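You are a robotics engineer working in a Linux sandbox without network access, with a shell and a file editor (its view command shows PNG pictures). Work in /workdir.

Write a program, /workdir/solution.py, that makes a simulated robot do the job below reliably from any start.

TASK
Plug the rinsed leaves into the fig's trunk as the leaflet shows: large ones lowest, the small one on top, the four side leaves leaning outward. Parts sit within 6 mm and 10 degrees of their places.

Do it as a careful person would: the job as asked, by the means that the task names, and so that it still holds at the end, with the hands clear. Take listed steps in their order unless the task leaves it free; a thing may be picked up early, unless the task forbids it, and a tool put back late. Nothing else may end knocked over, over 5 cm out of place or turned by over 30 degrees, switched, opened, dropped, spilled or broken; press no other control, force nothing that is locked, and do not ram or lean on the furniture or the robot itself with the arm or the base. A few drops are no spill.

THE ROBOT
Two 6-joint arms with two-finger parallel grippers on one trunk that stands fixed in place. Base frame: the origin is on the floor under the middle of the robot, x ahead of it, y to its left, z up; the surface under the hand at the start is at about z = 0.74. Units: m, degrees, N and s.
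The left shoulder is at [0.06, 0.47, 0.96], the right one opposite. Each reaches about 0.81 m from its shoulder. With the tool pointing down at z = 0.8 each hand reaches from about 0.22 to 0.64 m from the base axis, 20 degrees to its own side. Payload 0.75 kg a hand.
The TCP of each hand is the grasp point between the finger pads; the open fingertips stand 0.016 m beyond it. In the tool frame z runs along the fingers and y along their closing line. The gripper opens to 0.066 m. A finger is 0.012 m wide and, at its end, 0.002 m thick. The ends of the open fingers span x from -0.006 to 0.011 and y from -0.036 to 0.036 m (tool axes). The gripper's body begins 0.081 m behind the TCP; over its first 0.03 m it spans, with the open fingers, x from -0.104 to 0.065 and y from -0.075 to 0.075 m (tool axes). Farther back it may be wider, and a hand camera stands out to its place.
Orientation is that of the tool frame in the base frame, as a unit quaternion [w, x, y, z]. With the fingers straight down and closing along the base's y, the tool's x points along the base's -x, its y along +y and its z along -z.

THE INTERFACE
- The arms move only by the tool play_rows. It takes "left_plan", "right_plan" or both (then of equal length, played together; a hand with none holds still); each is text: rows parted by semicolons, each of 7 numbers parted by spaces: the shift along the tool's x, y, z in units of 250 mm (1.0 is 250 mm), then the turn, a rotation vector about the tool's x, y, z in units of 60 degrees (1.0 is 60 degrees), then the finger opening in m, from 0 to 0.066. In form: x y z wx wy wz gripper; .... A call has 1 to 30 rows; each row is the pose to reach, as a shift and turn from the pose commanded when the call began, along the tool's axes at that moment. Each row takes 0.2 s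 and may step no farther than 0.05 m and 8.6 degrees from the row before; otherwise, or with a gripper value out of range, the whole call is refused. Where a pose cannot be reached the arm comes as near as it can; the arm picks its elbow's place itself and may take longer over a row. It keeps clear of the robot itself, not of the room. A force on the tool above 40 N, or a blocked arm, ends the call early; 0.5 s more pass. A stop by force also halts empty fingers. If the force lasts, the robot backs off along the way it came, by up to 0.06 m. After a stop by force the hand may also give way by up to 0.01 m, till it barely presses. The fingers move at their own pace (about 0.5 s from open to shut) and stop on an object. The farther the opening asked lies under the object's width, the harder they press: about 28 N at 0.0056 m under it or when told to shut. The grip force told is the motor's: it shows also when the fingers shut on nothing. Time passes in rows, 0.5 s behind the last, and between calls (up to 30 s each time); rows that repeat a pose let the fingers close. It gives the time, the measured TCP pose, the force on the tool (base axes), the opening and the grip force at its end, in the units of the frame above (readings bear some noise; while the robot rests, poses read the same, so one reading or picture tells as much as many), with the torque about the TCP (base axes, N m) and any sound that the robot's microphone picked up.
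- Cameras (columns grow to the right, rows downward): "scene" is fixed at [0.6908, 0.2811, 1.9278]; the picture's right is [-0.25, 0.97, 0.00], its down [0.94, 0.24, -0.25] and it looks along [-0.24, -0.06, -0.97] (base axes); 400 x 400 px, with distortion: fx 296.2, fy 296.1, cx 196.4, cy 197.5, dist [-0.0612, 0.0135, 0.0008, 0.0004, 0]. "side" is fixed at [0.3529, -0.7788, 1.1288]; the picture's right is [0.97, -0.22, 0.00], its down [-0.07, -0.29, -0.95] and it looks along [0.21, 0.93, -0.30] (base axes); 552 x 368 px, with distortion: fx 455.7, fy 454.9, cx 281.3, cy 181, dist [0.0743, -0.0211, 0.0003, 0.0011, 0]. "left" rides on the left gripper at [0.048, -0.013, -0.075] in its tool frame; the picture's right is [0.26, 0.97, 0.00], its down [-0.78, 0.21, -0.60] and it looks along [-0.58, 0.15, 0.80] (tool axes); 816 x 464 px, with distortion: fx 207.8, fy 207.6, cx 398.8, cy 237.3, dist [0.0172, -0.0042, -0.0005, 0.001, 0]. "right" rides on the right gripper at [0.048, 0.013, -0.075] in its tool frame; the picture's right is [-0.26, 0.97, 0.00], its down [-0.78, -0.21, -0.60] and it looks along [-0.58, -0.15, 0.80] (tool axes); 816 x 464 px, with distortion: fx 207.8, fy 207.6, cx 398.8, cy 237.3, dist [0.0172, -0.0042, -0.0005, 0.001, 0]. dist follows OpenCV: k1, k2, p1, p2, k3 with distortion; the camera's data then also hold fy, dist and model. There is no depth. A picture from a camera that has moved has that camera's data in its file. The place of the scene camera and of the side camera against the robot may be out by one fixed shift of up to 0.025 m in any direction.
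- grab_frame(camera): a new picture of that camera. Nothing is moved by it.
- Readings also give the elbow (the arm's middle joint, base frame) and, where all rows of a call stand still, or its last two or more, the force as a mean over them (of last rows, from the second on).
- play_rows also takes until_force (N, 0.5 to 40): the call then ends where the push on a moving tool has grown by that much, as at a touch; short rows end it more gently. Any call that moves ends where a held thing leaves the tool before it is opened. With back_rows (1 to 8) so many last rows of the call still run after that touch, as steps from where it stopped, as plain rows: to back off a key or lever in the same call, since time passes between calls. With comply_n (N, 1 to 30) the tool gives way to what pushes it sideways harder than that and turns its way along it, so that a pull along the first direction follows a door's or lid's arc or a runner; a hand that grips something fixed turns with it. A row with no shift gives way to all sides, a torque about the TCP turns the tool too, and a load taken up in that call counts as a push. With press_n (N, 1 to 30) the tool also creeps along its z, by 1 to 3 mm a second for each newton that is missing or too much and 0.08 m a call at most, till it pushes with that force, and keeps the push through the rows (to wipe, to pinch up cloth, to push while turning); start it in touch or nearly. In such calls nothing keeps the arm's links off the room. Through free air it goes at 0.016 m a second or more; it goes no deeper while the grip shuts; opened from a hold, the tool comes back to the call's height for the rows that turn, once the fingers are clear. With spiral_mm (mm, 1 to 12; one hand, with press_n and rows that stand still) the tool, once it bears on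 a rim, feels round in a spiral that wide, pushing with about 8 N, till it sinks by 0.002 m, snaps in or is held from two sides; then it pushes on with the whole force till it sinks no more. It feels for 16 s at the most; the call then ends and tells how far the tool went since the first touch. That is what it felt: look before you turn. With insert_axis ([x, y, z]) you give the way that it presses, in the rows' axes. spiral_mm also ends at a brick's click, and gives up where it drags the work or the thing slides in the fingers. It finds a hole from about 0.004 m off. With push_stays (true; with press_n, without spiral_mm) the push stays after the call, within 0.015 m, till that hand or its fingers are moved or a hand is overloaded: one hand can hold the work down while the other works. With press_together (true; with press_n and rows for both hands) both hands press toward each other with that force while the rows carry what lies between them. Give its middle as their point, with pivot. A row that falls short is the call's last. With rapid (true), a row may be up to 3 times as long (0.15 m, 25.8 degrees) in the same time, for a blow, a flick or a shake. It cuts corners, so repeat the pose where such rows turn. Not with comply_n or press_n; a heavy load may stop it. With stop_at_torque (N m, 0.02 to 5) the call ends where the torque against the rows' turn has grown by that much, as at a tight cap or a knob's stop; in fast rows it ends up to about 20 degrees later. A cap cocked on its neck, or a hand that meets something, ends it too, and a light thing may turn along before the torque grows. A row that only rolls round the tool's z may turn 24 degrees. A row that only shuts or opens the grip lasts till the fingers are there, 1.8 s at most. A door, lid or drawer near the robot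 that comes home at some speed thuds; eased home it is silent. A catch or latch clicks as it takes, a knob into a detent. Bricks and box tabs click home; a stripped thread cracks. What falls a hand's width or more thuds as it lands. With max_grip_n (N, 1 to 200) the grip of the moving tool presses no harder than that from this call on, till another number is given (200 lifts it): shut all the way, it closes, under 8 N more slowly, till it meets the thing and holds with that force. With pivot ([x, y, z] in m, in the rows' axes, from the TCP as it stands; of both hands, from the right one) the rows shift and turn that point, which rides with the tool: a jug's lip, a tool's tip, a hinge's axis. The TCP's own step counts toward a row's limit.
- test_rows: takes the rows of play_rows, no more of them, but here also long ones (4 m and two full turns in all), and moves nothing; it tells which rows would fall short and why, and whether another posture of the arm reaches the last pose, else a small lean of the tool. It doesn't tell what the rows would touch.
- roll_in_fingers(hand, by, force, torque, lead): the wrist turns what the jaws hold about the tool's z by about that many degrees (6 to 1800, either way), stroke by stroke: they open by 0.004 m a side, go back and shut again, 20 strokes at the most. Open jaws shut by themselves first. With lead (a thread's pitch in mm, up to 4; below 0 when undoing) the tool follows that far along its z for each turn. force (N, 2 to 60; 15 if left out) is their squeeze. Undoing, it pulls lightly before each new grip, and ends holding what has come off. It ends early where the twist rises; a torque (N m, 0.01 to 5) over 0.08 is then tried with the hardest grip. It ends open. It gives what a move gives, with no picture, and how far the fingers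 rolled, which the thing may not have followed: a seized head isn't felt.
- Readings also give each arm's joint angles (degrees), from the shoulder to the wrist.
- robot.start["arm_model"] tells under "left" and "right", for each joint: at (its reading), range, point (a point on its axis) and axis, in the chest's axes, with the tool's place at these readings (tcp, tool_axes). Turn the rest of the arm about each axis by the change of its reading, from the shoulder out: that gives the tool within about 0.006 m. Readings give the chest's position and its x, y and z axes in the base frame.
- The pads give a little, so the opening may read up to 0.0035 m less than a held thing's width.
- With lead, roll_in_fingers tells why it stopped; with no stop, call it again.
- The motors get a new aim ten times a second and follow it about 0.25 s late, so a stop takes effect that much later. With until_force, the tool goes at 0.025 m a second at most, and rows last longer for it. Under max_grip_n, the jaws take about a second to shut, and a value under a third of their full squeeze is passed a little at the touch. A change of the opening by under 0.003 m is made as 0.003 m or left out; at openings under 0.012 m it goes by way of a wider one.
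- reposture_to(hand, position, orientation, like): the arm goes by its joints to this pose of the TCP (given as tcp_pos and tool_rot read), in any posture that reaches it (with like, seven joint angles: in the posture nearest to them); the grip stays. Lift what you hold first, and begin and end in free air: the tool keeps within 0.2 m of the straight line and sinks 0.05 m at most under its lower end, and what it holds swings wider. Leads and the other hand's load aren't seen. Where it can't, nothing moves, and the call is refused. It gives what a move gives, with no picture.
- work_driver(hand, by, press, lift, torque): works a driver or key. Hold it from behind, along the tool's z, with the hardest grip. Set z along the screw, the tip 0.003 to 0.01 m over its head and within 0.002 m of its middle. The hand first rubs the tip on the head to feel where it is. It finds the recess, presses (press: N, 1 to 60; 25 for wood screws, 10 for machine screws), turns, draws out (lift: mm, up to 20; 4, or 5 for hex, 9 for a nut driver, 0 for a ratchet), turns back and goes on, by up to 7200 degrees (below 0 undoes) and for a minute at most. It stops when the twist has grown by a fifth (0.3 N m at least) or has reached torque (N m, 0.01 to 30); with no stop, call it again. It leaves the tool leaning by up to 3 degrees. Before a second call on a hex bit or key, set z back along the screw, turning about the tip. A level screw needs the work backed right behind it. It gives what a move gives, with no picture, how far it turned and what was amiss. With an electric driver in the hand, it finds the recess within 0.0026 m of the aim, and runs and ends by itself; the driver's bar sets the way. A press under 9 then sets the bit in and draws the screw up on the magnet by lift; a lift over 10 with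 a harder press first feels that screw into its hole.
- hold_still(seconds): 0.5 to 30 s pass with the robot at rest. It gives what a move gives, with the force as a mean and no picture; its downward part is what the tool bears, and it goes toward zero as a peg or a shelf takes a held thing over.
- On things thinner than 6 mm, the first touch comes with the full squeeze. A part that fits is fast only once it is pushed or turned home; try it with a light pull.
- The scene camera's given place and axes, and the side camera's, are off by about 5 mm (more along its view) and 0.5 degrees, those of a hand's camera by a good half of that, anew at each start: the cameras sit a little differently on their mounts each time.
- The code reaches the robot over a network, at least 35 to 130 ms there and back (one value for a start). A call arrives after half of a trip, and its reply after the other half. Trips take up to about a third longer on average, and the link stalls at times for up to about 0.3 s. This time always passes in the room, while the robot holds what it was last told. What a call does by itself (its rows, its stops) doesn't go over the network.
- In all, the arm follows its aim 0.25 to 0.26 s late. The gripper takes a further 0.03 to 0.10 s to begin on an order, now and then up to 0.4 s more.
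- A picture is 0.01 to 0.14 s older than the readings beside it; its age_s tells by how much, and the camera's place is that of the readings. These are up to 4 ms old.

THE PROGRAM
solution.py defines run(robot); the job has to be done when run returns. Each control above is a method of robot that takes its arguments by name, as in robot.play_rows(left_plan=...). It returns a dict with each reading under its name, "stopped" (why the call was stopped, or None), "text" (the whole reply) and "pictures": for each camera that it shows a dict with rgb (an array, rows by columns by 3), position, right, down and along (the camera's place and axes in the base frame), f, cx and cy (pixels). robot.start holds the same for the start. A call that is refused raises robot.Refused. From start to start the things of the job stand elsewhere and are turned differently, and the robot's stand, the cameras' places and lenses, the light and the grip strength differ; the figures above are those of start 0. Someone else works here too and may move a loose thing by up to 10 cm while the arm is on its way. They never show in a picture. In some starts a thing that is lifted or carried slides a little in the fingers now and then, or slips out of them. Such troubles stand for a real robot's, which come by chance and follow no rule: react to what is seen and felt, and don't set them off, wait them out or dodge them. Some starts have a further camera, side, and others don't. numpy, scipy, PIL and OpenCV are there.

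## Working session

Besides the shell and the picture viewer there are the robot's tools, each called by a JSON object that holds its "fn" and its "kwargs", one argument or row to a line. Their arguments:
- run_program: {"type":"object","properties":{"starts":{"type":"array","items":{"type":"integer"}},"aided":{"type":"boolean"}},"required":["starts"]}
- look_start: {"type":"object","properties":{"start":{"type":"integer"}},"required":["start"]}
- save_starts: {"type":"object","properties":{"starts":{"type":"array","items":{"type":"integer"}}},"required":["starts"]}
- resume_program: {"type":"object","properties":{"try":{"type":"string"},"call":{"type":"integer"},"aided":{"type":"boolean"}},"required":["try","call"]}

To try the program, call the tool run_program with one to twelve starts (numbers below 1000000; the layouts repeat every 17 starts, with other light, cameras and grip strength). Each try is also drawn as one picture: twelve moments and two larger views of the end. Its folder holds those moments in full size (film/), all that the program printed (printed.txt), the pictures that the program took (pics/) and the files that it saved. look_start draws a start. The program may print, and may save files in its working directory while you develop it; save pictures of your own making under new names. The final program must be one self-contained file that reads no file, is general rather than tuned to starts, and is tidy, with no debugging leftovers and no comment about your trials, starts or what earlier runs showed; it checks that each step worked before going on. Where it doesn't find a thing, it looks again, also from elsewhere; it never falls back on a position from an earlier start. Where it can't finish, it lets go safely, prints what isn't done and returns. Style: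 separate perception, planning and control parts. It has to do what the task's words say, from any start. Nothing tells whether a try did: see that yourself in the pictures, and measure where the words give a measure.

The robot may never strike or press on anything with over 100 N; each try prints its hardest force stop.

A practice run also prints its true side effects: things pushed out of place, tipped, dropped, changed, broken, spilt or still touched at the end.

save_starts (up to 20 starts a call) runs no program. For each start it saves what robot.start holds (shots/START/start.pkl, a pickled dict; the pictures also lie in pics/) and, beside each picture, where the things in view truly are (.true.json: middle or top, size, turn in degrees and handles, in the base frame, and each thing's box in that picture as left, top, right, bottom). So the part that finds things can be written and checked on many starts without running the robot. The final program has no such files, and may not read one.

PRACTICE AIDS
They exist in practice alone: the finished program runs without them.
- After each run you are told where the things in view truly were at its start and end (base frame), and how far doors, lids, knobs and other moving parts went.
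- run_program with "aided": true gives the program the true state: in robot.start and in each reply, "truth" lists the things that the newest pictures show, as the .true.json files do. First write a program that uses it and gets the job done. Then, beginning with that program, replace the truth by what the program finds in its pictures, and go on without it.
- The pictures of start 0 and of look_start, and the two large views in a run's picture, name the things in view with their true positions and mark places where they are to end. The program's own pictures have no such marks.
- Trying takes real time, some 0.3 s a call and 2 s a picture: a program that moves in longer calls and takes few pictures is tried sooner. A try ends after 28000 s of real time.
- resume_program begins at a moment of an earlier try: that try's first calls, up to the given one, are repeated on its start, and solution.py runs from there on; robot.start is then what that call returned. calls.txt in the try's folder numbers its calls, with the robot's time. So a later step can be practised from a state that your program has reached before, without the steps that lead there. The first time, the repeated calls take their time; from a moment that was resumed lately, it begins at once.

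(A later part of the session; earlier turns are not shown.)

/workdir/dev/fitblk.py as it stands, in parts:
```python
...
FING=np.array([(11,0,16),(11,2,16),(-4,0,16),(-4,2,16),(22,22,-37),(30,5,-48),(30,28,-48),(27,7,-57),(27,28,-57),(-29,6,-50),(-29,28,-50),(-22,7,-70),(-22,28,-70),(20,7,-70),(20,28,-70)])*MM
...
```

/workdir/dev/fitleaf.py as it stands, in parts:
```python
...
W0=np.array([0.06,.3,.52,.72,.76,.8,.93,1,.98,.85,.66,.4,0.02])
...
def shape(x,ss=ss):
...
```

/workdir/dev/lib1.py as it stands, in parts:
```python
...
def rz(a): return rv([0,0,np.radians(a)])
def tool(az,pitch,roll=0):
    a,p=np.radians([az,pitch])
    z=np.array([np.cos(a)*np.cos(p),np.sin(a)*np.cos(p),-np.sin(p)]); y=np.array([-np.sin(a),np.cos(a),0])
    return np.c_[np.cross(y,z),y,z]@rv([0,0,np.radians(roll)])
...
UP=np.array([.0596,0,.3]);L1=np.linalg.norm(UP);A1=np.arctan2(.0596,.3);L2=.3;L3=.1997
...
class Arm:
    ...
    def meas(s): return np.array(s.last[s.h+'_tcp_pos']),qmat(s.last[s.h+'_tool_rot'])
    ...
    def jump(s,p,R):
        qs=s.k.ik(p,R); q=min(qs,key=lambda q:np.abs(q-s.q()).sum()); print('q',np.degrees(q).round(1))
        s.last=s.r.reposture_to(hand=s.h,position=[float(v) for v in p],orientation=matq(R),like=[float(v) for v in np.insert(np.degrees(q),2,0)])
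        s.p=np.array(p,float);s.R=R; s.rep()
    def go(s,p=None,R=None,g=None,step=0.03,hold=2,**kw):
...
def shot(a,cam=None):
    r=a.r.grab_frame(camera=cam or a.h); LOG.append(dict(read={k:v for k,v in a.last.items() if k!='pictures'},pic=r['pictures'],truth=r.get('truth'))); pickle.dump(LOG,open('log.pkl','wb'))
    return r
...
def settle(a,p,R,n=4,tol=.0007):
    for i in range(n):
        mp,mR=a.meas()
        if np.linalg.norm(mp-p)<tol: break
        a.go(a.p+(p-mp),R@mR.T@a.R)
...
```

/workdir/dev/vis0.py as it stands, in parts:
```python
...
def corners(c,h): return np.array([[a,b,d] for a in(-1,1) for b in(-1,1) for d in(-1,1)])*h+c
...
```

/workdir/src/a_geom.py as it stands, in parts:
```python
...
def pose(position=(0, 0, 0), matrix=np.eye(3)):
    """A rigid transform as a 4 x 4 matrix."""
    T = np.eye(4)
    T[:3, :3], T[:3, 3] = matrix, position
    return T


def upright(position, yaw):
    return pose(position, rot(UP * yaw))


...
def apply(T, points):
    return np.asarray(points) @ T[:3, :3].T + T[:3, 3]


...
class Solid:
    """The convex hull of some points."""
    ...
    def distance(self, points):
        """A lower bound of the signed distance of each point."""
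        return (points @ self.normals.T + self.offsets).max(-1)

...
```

View /workdir/tmp/a.png

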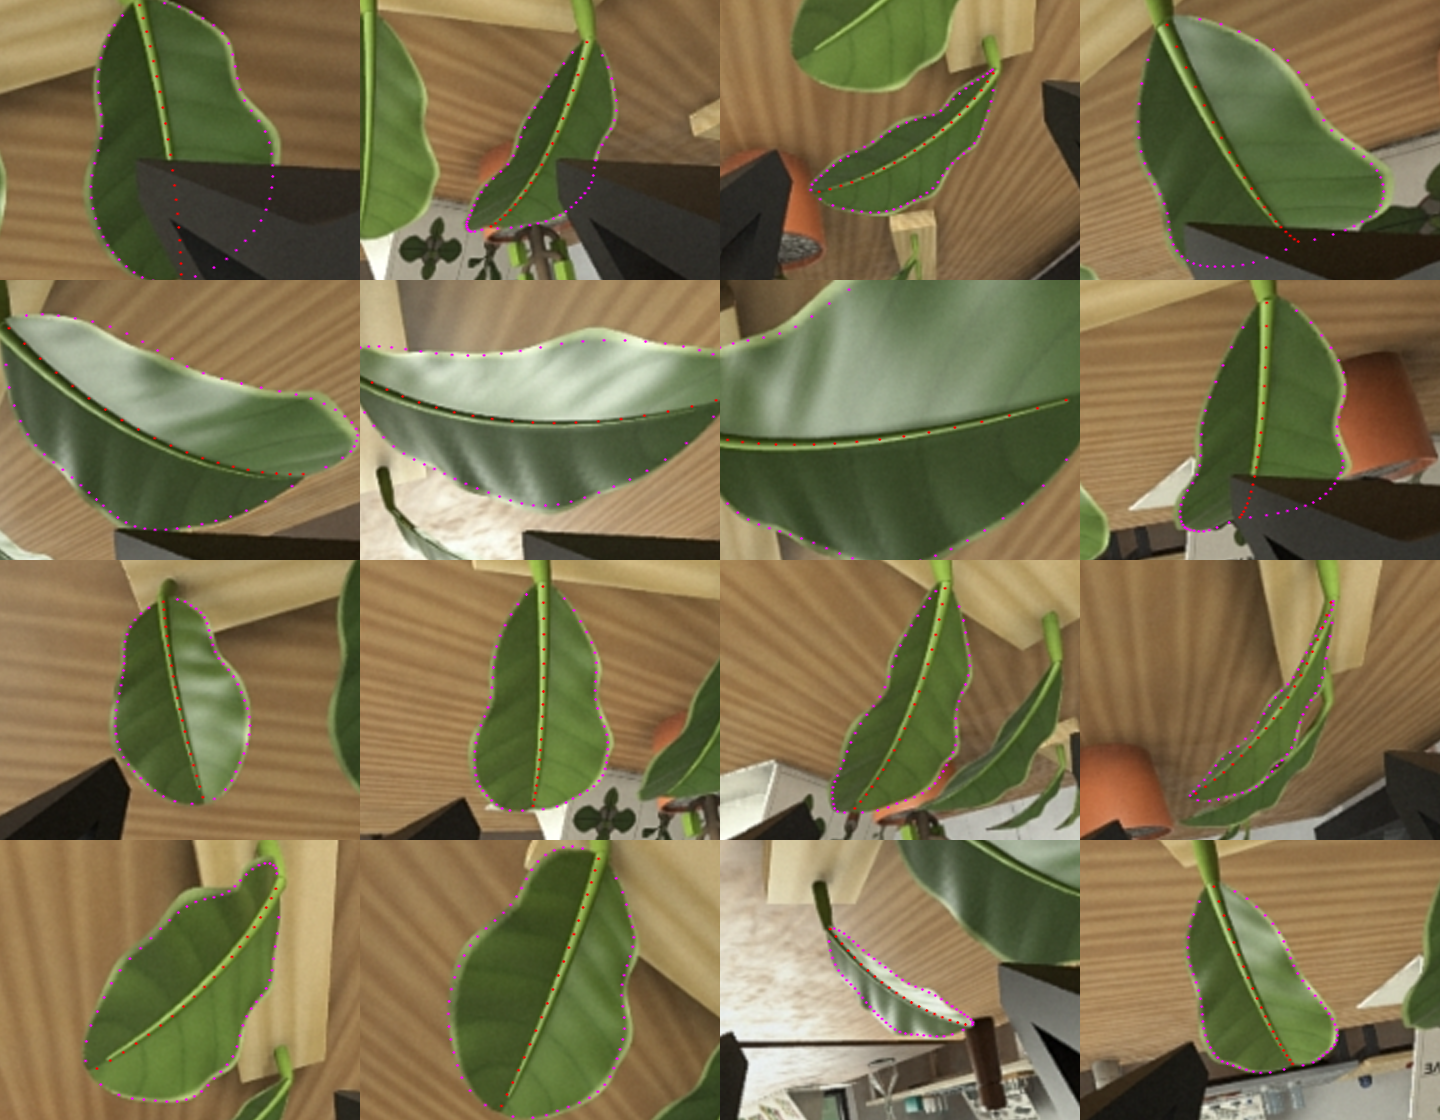

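```bash
cd /workdir; cat > dev/clear0.py <<'E'
from fitleaf import *
xl,xm=pickle.load(open('leaf_lm.pkl','rb'))
xs=np.r_[.001,.027,.077,8*DEG,26*DEG,0,0,np.tile(np.r_[W0*.024,W0*.005],2)]
def cloud(x,grow=1.05):
    m,a,b=shape(x,np.linspace(0.02,1,30)); return np.vstack([m+(c-m)*k*grow for c in(a,b) for k in np.linspace(0,1,7)])
stem=np.array([[.004*np.cos(a),.004*np.sin(a),z] for a in np.arange(8)*np.pi/4 for z in np.arange(0,.028,.004)])
BLD=dict(L=cloud(xl),M=cloud(xm),S=cloud(xs))
def boxc(c,h,n=3): g=np.linspace(-1,1,n); return np.array([[a,b,d] for a in g for b in g for d in np.linspace(-1,1,7)])*h+c
SOCK=dict(l=(0,.028,.118,90),r=(0,-.028,.118,-90),f=(.028,0,.146,0),n=(-.028,0,.146,180),t=(0,0,.178,0))
def potc(skip):
    P=[boxc([x,y,z-.0115],[.006,.006,.0115]) for k,(x,y,z,_) in SOCK.items() if k!=skip]
    P.append([[.007*np.cos(a),.007*np.sin(a),z] for a in np.arange(8)*np.pi/4 for z in np.arange(.07,.156,.005)])
    P.append([[.052*np.cos(a),.052*np.sin(a),.08] for a in np.arange(60)*np.pi/30]); return np.vstack(P)
def grip(w):
    S=[Solid((FING+[0,w/2,0])*[1,s,1]) for s in(1,-1)]
    for c,h in [((0,0,-.085),(.025,.075,.016)),((.053,0,-.086),(.013,.015,.014)),((-.075,0,-.105),(.03,.024,.027)),((-.01,0,-.15),(.04,.04,.055))]: S.append(Solid(corners(np.array(c),np.array(h))))
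    return S
def toolR(az,p):
    z=np.array([np.cos(az)*np.cos(p),np.sin(az)*np.cos(p),-np.sin(p)]); y=np.array([-np.sin(az),np.cos(az),0]); return np.c_[np.cross(y,z),y,z]
def grasp(alpha,pitch,d=.008,hg=.016):
    R=toolR(-alpha*DEG,pitch*DEG); return pose(UP*hg-R@[.002,0,d],R)
def clr(G,T,P): Q=apply(inv(T),P); return min(s.distance(Q).min() for s in G)
def placed(k,leaf): x,y,z,a=SOCK[k]; return apply(upright([x,y,z],a*DEG),np.vstack([BLD[leaf],stem]))
if __name__=='__main__':
    AL=np.arange(0,181,15); PI=[15,20,25,30,35,40,45,50,60,70]
    def table(title,f):
        print(title); print('     '+''.join('%5d'%a for a in AL))
        for p in PI: print('%4d '%p+''.join('%5.0f'%(min(f(a,p),.03)*1e3) for a in AL))
    G=grip(.016)
    for lf in 'LMS': table('own blade '+lf,lambda a,p:clr(G,grasp(a,p),BLD[lf][BLD[lf][:,2]>.033]))
    for ttl,k,others in [('large 2nd','l',[('r','L')]),('medium 2nd','f',[('l','L'),('r','L'),('n','M')]),('small','t',[('l','L'),('r','L'),('n','M'),('f','M')])]:
        P=np.vstack([potc(k)]+[placed(*o) for o in others]); x,y,z,a0=SOCK[k]
        table(ttl,lambda a,p:clr(G,upright([x,y,z],a0*DEG)@grasp(a,p),P))
E
cd dev; time python3 clear0.py
```

```text
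own blade L
         0   15   30   45   60   75   90  105  120  135  150  165  180
  15     9    7    5    3    1    1    2    3    4   -1   -8  -14  -17
  20     8    6    4    2   -0   -0   -0    0    0   -3  -14  -23  -28
  25     7    5    2    0   -1   -3   -3   -4   -3   -6  -17  -28  -34
  30     6    4    1   -2   -3   -5   -6   -8   -6   -7  -18  -29  -31
  35     5    3   -0   -2   -5   -7   -9  -11  -11  -14  -19  -26  -24
  40     4    1   -2   -4   -5   -7   -9  -11  -16  -16  -19  -20  -18
  45     3   -0   -3   -4   -6   -7   -9  -12  -16  -16  -16  -16  -16
  50     1   -2   -3   -5   -6   -8   -9  -13  -16  -15  -16  -15  -15
  60    -2   -4   -5   -5   -6   -8   -9  -11  -10  -11  -11  -11  -11
  70    -3   -5   -5   -6   -6   -8   -9  -10  -10  -10  -11  -11  -11
own blade M
         0   15   30   45   60   75   90  105  120  135  150  165  180
  15     7    5    3    2    2    2    5    6    6    2    1   -5   -7
  20     6    4    2    1    1    2    3    5    5    2   -3   -4   -5
  25     5    3    1    1   -0    0    1    3    5    2   -0    1    1
  30     4    2   -0   -1   -2   -1   -1   -0    2    2   -2   -0   -2
  35     3    0   -0   -2   -3   -3   -3   -3   -1   -2   -3   -4   -5
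  40     1   -1   -2   -4   -5   -5   -6   -6   -5   -7   -9  -10  -11
  45     0   -1   -3   -5   -7   -7  -11   -8  -10  -14  -15  -16  -16
  50    -1   -2   -5   -6   -7   -9  -11  -10  -14  -16  -16  -16  -16
  60    -3   -4   -6   -7   -8   -9  -11  -11  -15  -16  -15  -15  -15
  70    -5   -6   -6   -7   -8   -9  -11  -11  -11  -11  -11  -11  -11
own blade S
         0   15   30   45   60   75   90  105  120  135  150  165  180
  15     6    4    2    2    3    6    7    6    2    1    3    5    5
  20     5    3    1    0    2    5    7    6    2    1    2    3    5
  25     4    2   -0   -1    1    5    7    6    2   -0    0    2    4
  30     3    0   -1   -2    1    4    7    6    2   -2   -1    1    3
  35     1   -1   -2   -2    0    2    4    6    2   -2   -2   -1    2
  40     0   -2   -4   -3   -1   -0    3    6    2   -2   -4   -2    0
  45    -1   -4   -5   -4   -4   -2    1    3    2   -2   -5   -3   -1
  50    -2   -5   -6   -5   -6   -4   -0    1    2   -2   -5   -4   -2
  60    -4   -6   -8  -10   -9   -6   -4   -3   -3   -5   -7   -9   -9
  70    -6   -8  -10  -11   -9   -7   -6   -7   -6   -7   -9  -10  -11
large 2nd
         0   15   30   45   60   75   90  105  120  135  150  165  180
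  15   -30  -24  -19   -6   -7   -7   -5    5    7    6    8   10   11
  20   -40  -34  -19  -11   -7   -7   -5    5    7    6    8    9   10
  25   -31  -35  -19  -16   -9   -7   -5    5    7    6    8   10   11
  30   -22  -24  -19  -16  -10   -7   -5    5    7    6    7    9   10
  35   -14  -16  -15  -16  -10   -7   -5    5    6    6    7    9    9
  40    -7  -10  -11  -12  -10   -7   -5    4    6    6    7   10   10
  45    -4   -5   -9   -8  -10   -5   -4    3    5    6    8    9   10
  50    -6   -5   -9   -8   -9   -7   -2    1    4    6    7    9   10
  60    -5   -9  -10   -9   -9   -8   -7   -3    1    6    8   10   11
  70     1   -3  -10   -8   -9   -9   -8   -6   -3    2    7   11   12
medium 2nd
         0   15   30   45   60   75   90  105  120  135  150  165  180
  15   -15  -14  -16  -19  -35  -33  -35  -16  -12   -7    8   10   11
  20   -24  -22  -17  -19  -26  -24  -28  -17  -16  -11    7    9   11
  25   -36  -32  -17  -15  -16  -17  -19  -17  -16  -11    5    9   10
  30   -34  -34  -17  -16  -16  -14  -12  -12  -14  -12    5    9   11
  35   -25  -26  -18  -16  -14   -7   -5  -10   -7  -11    5    8   10
  40   -16  -16  -17  -15  -14   -5   -1   -6   -5   -6    5    9   11
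  45    -9  -13  -15  -14  -14  -11   -6   -2   -5   -1    5    8   10
  50    -1   -5  -11   -8  -11   -9  -13   -3   -1    5    7    9   11
  60   -12  -11   -5   -5   -6   -1   -2   -2    4    5    7   10   11
  70    -0   -1   -5   -5   -5   -1    2    3    2    3    7   11   13
small
         0   15   30   45   60   75   90  105  120  135  150  165  180
  15   -12  -11  -10  -11  -10  -10   -9  -10  -10  -10  -10  -11  -12
  20   -15  -16  -15  -11   -5   -3   -2   -2   -6  -11  -15  -16  -15
  25   -16  -16  -16  -14   -5   -2   -5   -2   -6  -14  -16  -16  -16
  30   -15  -16  -16  -15   -5   -9  -13   -9   -5  -15  -16  -16  -15
  35   -12  -15  -15  -15   -4   -9   -7  -10   -4  -15  -15  -15  -12
  40   -10  -10  -11  -11   -3   -2   -1   -3   -3  -10  -11   -9  -10
  45    -6   -6   -6   -5   -1    3    5    2   -3   -6   -6   -5   -6
  50    -9   -5   -1   -2   -1    8   11    8   -2   -3   -1   -5   -9
  60    -5   -7    3    5    6   10   16    9    4    5    2   -6   -5
  70     6    6    9   12   11   12   18   12   11   12    8    6    6
real	0m1.061s
user	0m1.082s
sys	0m0.084s
```

```bash
cd /workdir; cat >> dev/lib1.py <<'E'
def near(r,name,p):
    return min([t for t in r['truth'] if name in t['name']],key=lambda t:np.linalg.norm(np.array(t['centre'])-p))
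def brief(a,r):
    f=a.last.get(a.h+'_mean force',a.last[a.h+'_ft_force']); mp=a.meas()[0]
    print('  tcp',mp,'err',np.round((mp-a.p)*1e3,1),'F',np.round(f,1),a.last['stopped'],[l for l in a.last['text'].split('\n') if not l.startswith(('left','right','chest','t:'))],[(t['name'][:5],t['centre'],t['yaw'],t['tilt']) for t in (near(r,'leaf',mp),near(r,'trunk',mp))])
E
cat dev/lib1.py > solution.py; cat >> solution.py <<'E'
def run(robot):
    R=Arm(robot,'right');L=Arm(robot,'left')
    Arm.rep=lambda s:None
    L.go([0.35,0.35,1.0],tool(0,60))
    T=tool(19,35); stem=np.array([.427,-.214,.782]); g=stem-T[:,2]*.008; back=rz(19)@[-1,0,0]
    R.go([.33,-.25,1.0],tool(19,70))
    R.jump(g+back*.06+[0,0,.1],T)
    R.go(g+back*.03+[0,0,.02],T,g=.03); settle(R,g+back*.03+[0,0,.02],T)
    R.go(R.p-back*.03-[0,0,.015]); settle(R,g,T)
    R.go(g=0,hold=5)
    R.go(R.p+[0,0,.05],step=.005)
    T=tool(13,35)
    R.go([.5,-.12,.98],T); R.go([.585,-.04,.975],T)
    want=np.array([.595,-.037,.918+.018+.005])+rz(13)@[.057,0,.036]
    for i in range(5):
        r=shot(R); brief(R,r); e=want-near(r,'leaf',want)['centre']
        if np.abs(e[:2]).max()<.0008: break
        e[2]=min(e[2],0)*.8
        R.go(R.p+e)
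    for i in range(16):
        R.go(R.p-[0,0,.004],step=.002); brief(R,shot(R))
E
```

```text
(no output)
```

{"fn": "run_program", "kwargs": {
  "starts": [2],
  "aided": true
}}

```text
start 2: the program ran to its end; ended at 60 s after 58 calls; force stops 0; side effects: fig large b is still touched; picture: runs/008_start2/film.png
truly, at the start (base frame, m): potted fig trunk middle [0.595, -0.037, 0.829], turned -77.0 degrees; medium fig leaf middle [0.443, 0.304, 0.8], turned 9.0 degrees; small fig leaf middle [0.437, 0.197, 0.801], turned 9.0 degrees; large fig leaf middle [0.498, 0.1, 0.795], turned 9.0 degrees; large fig leaf middle [0.482, -0.195, 0.795], turned 19.0 degrees; medium fig leaf middle [0.496, -0.301, 0.8], turned 19.0 degrees; drying block middle [0.423, 0.195, 0.751], turned -81.0 degrees; drying block middle [0.444, -0.264, 0.751], turned -71.0 degrees
truly, at the end (base frame, m): potted fig trunk middle [0.598, -0.035, 0.83], turned -77.0 degrees; medium fig leaf middle [0.443, 0.304, 0.8], turned 9.0 degrees; small fig leaf middle [0.437, 0.197, 0.801], turned 9.0 degrees; large fig leaf middle [0.498, 0.1, 0.795], turned 9.0 degrees; large fig leaf middle [0.654, -0.019, 0.956], turned 14.0 degrees; medium fig leaf middle [0.497, -0.302, 0.8], turned 19.0 degrees; leaflet middle [0.831, 0.084, 0.873], turned -97.0 degrees; drying block middle [0.423, 0.195, 0.751], turned -81.0 degrees; drying block middle [0.444, -0.265, 0.751], turned -71.0 degrees
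  0.9567] err [ 0.  -3.4 -7.9] F [-0.6 -0.5  2.1] None [] [('large', [0.651, -0.025, 0.973], 14.0, 1), ('potte', [0.595, -0.037, 0.829], -77.0, 0)]
  tcp [ 0.585  -0.042   0.9538] err [-0.2 -2.3 -6.8] F [-0.1 -0.4  2. ] None [] [('large', [0.65, -0.024, 0.97], 14.0, 1), ('potte', [0.595, -0.037, 0.829], -77.0, 0)]
  tcp [ 0.585  -0.0419  0.9493] err [-0.2 -2.2 -7.3] F [-0.4 -0.8  2.3] None [] [('large', [0.65, -0.023, 0.966], 14.0, 1), ('potte', [0.595, -0.037, 0.829], -77.0, 0)]
  tcp [ 0.5852 -0.0422  0.9467] err [ 0.  -2.5 -5.9] F [1.  1.1 2.1] None [] [('large', [0.65, -0.024, 0.963], 14.0, 1), ('potte', [0.595, -0.037, 0.829], -77.0, 0)]
  tcp [ 0.5854 -0.0419  0.942 ] err [ 0.2 -2.2 -6.6] F [0.  0.  2.2] None [] [('large', [0.65, -0.023, 0.958], 14.0, 1), ('potte', [0.595, -0.037, 0.829], -77.0, 0)]
  tcp [ 0.5853 -0.0416  0.9378] err [ 0.1 -1.9 -6.8] F [0.7 1.3 2.1] None [] [('large', [0.65, -0.023, 0.954], 14.0, 1), ('potte', [0.595, -0.037, 0.829], -77.0, 0)]
  tcp [ 0.5855 -0.0413  0.9365] err [ 0.3 -1.6 -4.1] F [1.2 2.2 7.1] None [] [('large', [0.65, -0.022, 0.954], 14.0, 0), ('potte', [0.595, -0.037, 0.829], -77.0, 0)]
  tcp [ 0.5855 -0.0412  0.9365] err [ 0.3 -1.5 -0.1] F [-0.1  0.7  7.5] None [] [('large', [0.65, -0.023, 0.954], 14.0, 0), ('potte', [0.595, -0.037, 0.829], -77.0, 0)]
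  tcp [ 0.5862 -0.0406  0.9367] err [ 1.  -0.9  4.1] F [-2.8 -2.2  8.7] None [] [('large', [0.651, -0.022, 0.954], 14.0, 0), ('potte', [0.596, -0.037, 0.829], -77.0, 0)]
  tcp [ 0.5871 -0.0403  0.9369] err [ 1.9 -0.6  8.3] F [-2.4 -0.9 10.8] None [] [('large', [0.651, -0.022, 0.955], 14.0, 1), ('potte', [0.596, -0.036, 0.829], -77.0, 1)]
  tcp [ 0.5879 -0.0394  0.9371] err [ 2.7  0.3 12.5] F [-2.2 -0.7 13.3] None [] [('large', [0.652, -0.021, 0.956], 15.0, 1), ('potte', [0.597, -0.036, 0.83], -77.0, 1)]
  tcp [ 0.5882 -0.0391  0.9372] err [ 3.   0.6 16.6] F [-1.4 -0.6 14.3] None [] [('large', [0.652, -0.02, 0.956], 15.0, 1), ('potte', [0.597, -0.036, 0.83], -77.0, 1)]
  tcp [ 0.5884 -0.039   0.9371] err [ 3.2  0.7 20.5] F [-1.6 -0.3 16.3] None [] [('large', [0.652, -0.02, 0.956], 15.0, 2), ('potte', [0.597, -0.035, 0.83], -77.0, 1)]
  tcp [ 0.5889 -0.0388  0.9371] err [ 3.7  0.9 24.5] F [-3.7 -2.6 17.4] None [] [('large', [0.653, -0.02, 0.956], 14.0, 2), ('potte', [0.598, -0.035, 0.83], -77.0, 2)]
  tcp [ 0.5897 -0.0381  0.9372] err [ 4.5  1.6 28.6] F [-2.8 -2.1 19.1] None [] [('large', [0.654, -0.019, 0.956], 14.0, 1), ('potte', [0.598, -0.035, 0.83], -77.0, 2)]
```

```bash
cd /workdir; ls; ls dev src runs; cat dev/lib1.py; cat src/a_geom.py
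```

```text
dev
pics
runs
sheet.py
shots
solution.py
src
start0
tmp
dev:
blk7.pkl
cam.py
clear0.py
fing.py
fit0.py
fitblk.py
fitfing.py
fitleaf.py
kin.py
leaf_lm.pkl
lib0.py
lib1.py
mont.py
vis0.py

runs:
002_start1
003_start2
004_start2
005_start2
006_start2
007_start2
008_start2

src:
a_geom.py
import numpy as np, pickle, cv2
from scipy.spatial.transform import Rotation as Rot
np.set_printoptions(precision=4,suppress=True,linewidth=200)
def qmat(q): return Rot.from_quat([q[1],q[2],q[3],q[0]]).as_matrix()
def matq(R):
    q=Rot.from_matrix(R).as_quat(); return [float(q[3]),float(q[0]),float(q[1]),float(q[2])]
def rv(v): return cv2.Rodrigues(np.asarray(v,float))[0]
def logr(R): return Rot.from_matrix(R).as_rotvec()
def unit(v): v=np.asarray(v,float); return v/np.linalg.norm(v)
def rz(a): return rv([0,0,np.radians(a)])
def tool(az,pitch,roll=0):
    a,p=np.radians([az,pitch])
    z=np.array([np.cos(a)*np.cos(p),np.sin(a)*np.cos(p),-np.sin(p)]); y=np.array([-np.sin(a),np.cos(a),0])
    return np.c_[np.cross(y,z),y,z]@rv([0,0,np.radians(roll)])
def ry(a): return rv([0,a,0])
def rx(a): return rv([a,0,0])
R0=np.array([[0,0,1.],[0,1,0],[-1,0,0]])
LO=np.radians([-175,-104,2,-175,-105,-175]);HI=np.radians([175,70,178,175,126,175])
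UP=np.array([.0596,0,.3]);L1=np.linalg.norm(UP);A1=np.arctan2(.0596,.3);L2=.3;L3=.1997
class Kin:
    def __init__(s,h):
        s.sg=-1 if h=='left' else 1; s.sh=np.array([.06,-.47*s.sg,.96])
    def fk(s,q,full=False):
        R=rv([0,0,s.sg*q[0]])@ry(q[1]); e=s.sh+R@UP; R=R@ry(q[2]-np.pi/2); w=e+R[:,0]*L2
        R=R@rx(s.sg*q[3])@ry(q[4])@rx(s.sg*q[5]); p=w+R[:,0]*L3
        return (p,R@R0,e,w) if full else (p,R@R0)
    def ik(s,p,R):
        w=np.array(p)-R[:,2]*L3-s.sh; a=np.arctan2(w[1],w[0]); r=np.hypot(w[0],w[1]); d=np.linalg.norm(w)
        c=(d*d-L1*L1-L2*L2)/(2*L1*L2)
        if abs(c)>=1: return []
        b=np.arccos(c); q2=np.arctan2(r,w[2])-np.arctan2(L2*np.sin(b),L1+L2*c)-A1; q3=b+A1
        M=(rv([0,0,a])@ry(q2+q3-np.pi/2)).T@R@R0.T; out=[]
        for f in (1,-1):
            q5=f*np.arccos(np.clip(M[0,0],-1,1)); q4=np.arctan2(f*M[1,0],-f*M[2,0]); q6=np.arctan2(f*M[0,1],f*M[0,2])
            q=np.array([s.sg*a,q2,q3,s.sg*q4,q5,s.sg*q6])
            if np.all(q>LO) and np.all(q<HI): out.append(q)
        return out
class Arm:
    def __init__(s,robot,h):
        s.r=robot;s.h=h;s.last=robot.start;s.p,s.R=s.meas();s.g=0.066;s.k=Kin(h)
    def meas(s): return np.array(s.last[s.h+'_tcp_pos']),qmat(s.last[s.h+'_tool_rot'])
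    def q(s): return np.radians(np.delete(s.last[s.h+'_joint angles'],2))
    def rep(s):
        mp,mR=s.meas()
        print(s.h,'t',s.last['t'],mp,'err mm',np.round((mp-s.p)*1e3,1),'deg',np.round(np.degrees(logr(mR@s.R.T)),1),s.last['stopped'],s.last[s.h+'_joint angles'],s.last[s.h+'_ft_force'],s.last[s.h+'_width'],s.last[s.h+'_grip_force'])
        ex=[l for l in s.last['text'].split('\n') if not l.startswith(('left','right','chest','t:'))]
        if ex: print('   ',ex)
    def jump(s,p,R):
        qs=s.k.ik(p,R); q=min(qs,key=lambda q:np.abs(q-s.q()).sum()); print('q',np.degrees(q).round(1))
        s.last=s.r.reposture_to(hand=s.h,position=[float(v) for v in p],orientation=matq(R),like=[float(v) for v in np.insert(np.degrees(q),2,0)])
        s.p=np.array(p,float);s.R=R; s.rep()
    def go(s,p=None,R=None,g=None,step=0.03,hold=2,**kw):
        if g is not None: s.g=g
        if p is None: p=s.p
        if R is None: R=s.R
        while True:
            d=s.R.T@(np.array(p)-s.p); w=logr(s.R.T@R)
            n=int(max(1,np.ceil(np.linalg.norm(d)/step),np.ceil(np.degrees(np.linalg.norm(w))/6)))
            m=min(n,30-hold)
            ks=list(range(1,m+1))+[m]*hold
            rows=';'.join(' '.join('%.5f'%v for v in [*(d*k/n/.25),*(np.degrees(w)*k/n/60),s.g]) for k in ks)
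            s.last=s.r.play_rows(**{s.h+'_plan':rows},**kw)
            s.p=s.p+s.R@d*m/n; s.R=s.R@rv(w*m/n)
            if m==n or s.last['stopped']: break
        s.rep()
        return s.last
LOG=[]
def shot(a,cam=None):
    r=a.r.grab_frame(camera=cam or a.h); LOG.append(dict(read={k:v for k,v in a.last.items() if k!='pictures'},pic=r['pictures'],truth=r.get('truth'))); pickle.dump(LOG,open('log.pkl','wb'))
    return r
def tr(r,name):
    print('    ',[(t['name'][:5],t['centre'],t['yaw'],t['tilt']) for t in r.get('truth',[]) if name in t['name']])
def settle(a,p,R,n=4,tol=.0007):
    for i in range(n):
        mp,mR=a.meas()
        if np.linalg.norm(mp-p)<tol: break
        a.go(a.p+(p-mp),R@mR.T@a.R)
def path(a,p,R,g=None):
    """joint-space line as rows"""
    if g is not None: a.g=g
    q0=min(a.k.ik(a.p,a.R),key=lambda q:np.abs(q-a.q()).sum()); q1=min(a.k.ik(p,R),key=lambda q:np.abs(q-q0).sum())
    n=int(np.ceil(np.abs(q1-q0).max()/np.radians(3.5)))+1
    P=[a.k.fk(q0+(q1-q0)*i/n) for i in range(1,n+1)]; P+=[P[-1]]*2
    while P:
        c,P=P[:28],P[28:]
        rows=';'.join(' '.join('%.5f'%v for v in [*(a.R.T@(pp-a.p)/.25),*(np.degrees(logr(a.R.T@RR))/60),a.g]) for pp,RR in c)
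        a.last=a.r.play_rows(**{a.h+'_plan':rows}); a.p,a.R=c[-1]
    a.rep()
def look(a,target,az,el,dist,off=25):
    """camera at az/el/dist from the target, which lies off degrees above the picture's middle"""
    d=tool(az,el)[:,2]; R=tool(az,el+36.7-off)
    cam=np.array(target)-d*dist
    return cam-R@[.048,-.013 if a.h=='left' else .013,-.075],R
def near(r,name,p):
    return min([t for t in r['truth'] if name in t['name']],key=lambda t:np.linalg.norm(np.array(t['centre'])-p))
def brief(a,r):
    f=a.last.get(a.h+'_mean force',a.last[a.h+'_ft_force']); mp=a.meas()[0]
    print('  tcp',mp,'err',np.round((mp-a.p)*1e3,1),'F',np.round(f,1),a.last['stopped'],[l for l in a.last['text'].split('\n') if not l.startswith(('left','right','chest','t:'))],[(t['name'][:5],t['centre'],t['yaw'],t['tilt']) for t in (near(r,'leaf',mp),near(r,'trunk',mp))])
"""Plugs five artificial leaves into the sockets of a potted fig trunk."""
import cv2
import numpy as np
from scipy.spatial import ConvexHull
from scipy.spatial.transform import Rotation

MM = 1e-3
DEG = np.pi / 180
UP = np.array([0.0, 0.0, 1.0])


# ============================================================ geometry

def unit(v):
    v = np.asarray(v, float)
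    return v / np.maximum(np.linalg.norm(v, axis=-1, keepdims=True), 1e-12)


def wrap(angle):
    return (angle + np.pi) % (2 * np.pi) - np.pi


def rot(vector):
    return cv2.Rodrigues(np.asarray(vector, float))[0]


def rotvec(matrix):
    return Rotation.from_matrix(matrix).as_rotvec()


def pose(position=(0, 0, 0), matrix=np.eye(3)):
    """A rigid transform as a 4 x 4 matrix."""
    T = np.eye(4)
    T[:3, :3], T[:3, 3] = matrix, position
    return T


def upright(position, yaw):
    return pose(position, rot(UP * yaw))


def inv(T):
    return pose(-T[:3, :3].T @ T[:3, 3], T[:3, :3].T)


def apply(T, points):
    return np.asarray(points) @ T[:3, :3].T + T[:3, 3]


def nudge(step):
    """The transform of a six-number step: shift, then rotation vector."""
    return pose(step[:3], rot(step[3:]))


def step_of(T):
    return np.r_[T[:3, 3], rotvec(T[:3, :3])]


def heading(T):
    return np.arctan2(T[1, 0], T[0, 0])


def bearing(v):
    return np.arctan2(v[1], v[0])


class Solid:
    """The convex hull of some points."""

    def __init__(self, points):
        hull = ConvexHull(points)
        self.points = np.asarray(points, float)[hull.vertices]
        planes = hull.equations[np.unique(hull.equations.round(5), axis=0, return_index=True)[1]]
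        self.normals, self.offsets = planes[:, :3], planes[:, 3]
        self.centre = (self.points.min(0) + self.points.max(0)) / 2
        self.radius = np.linalg.norm(self.points - self.centre, axis=1).max()

    def distance(self, points):
        """A lower bound of the signed distance of each point."""
        return (points @ self.normals.T + self.offsets).max(-1)

    def hides(self, eye, points, margin=0.0):
        """Which of the points lie behind the solid as seen from the eye."""
        rays = points - eye
        rate = rays @ self.normals.T
        room = margin - (self.normals @ eye + self.offsets)
        with np.errstate(divide="ignore", invalid="ignore"):
            t = room / rate
        enter = np.where(rate < 0, t, 0).max(1)
        leave = np.where(rate >= 0, t, np.inf).min(1)
        return (enter < leave) & (enter < 1 - (1.5 * MM + 2 * margin) / np.linalg.norm(rays, axis=1))
```

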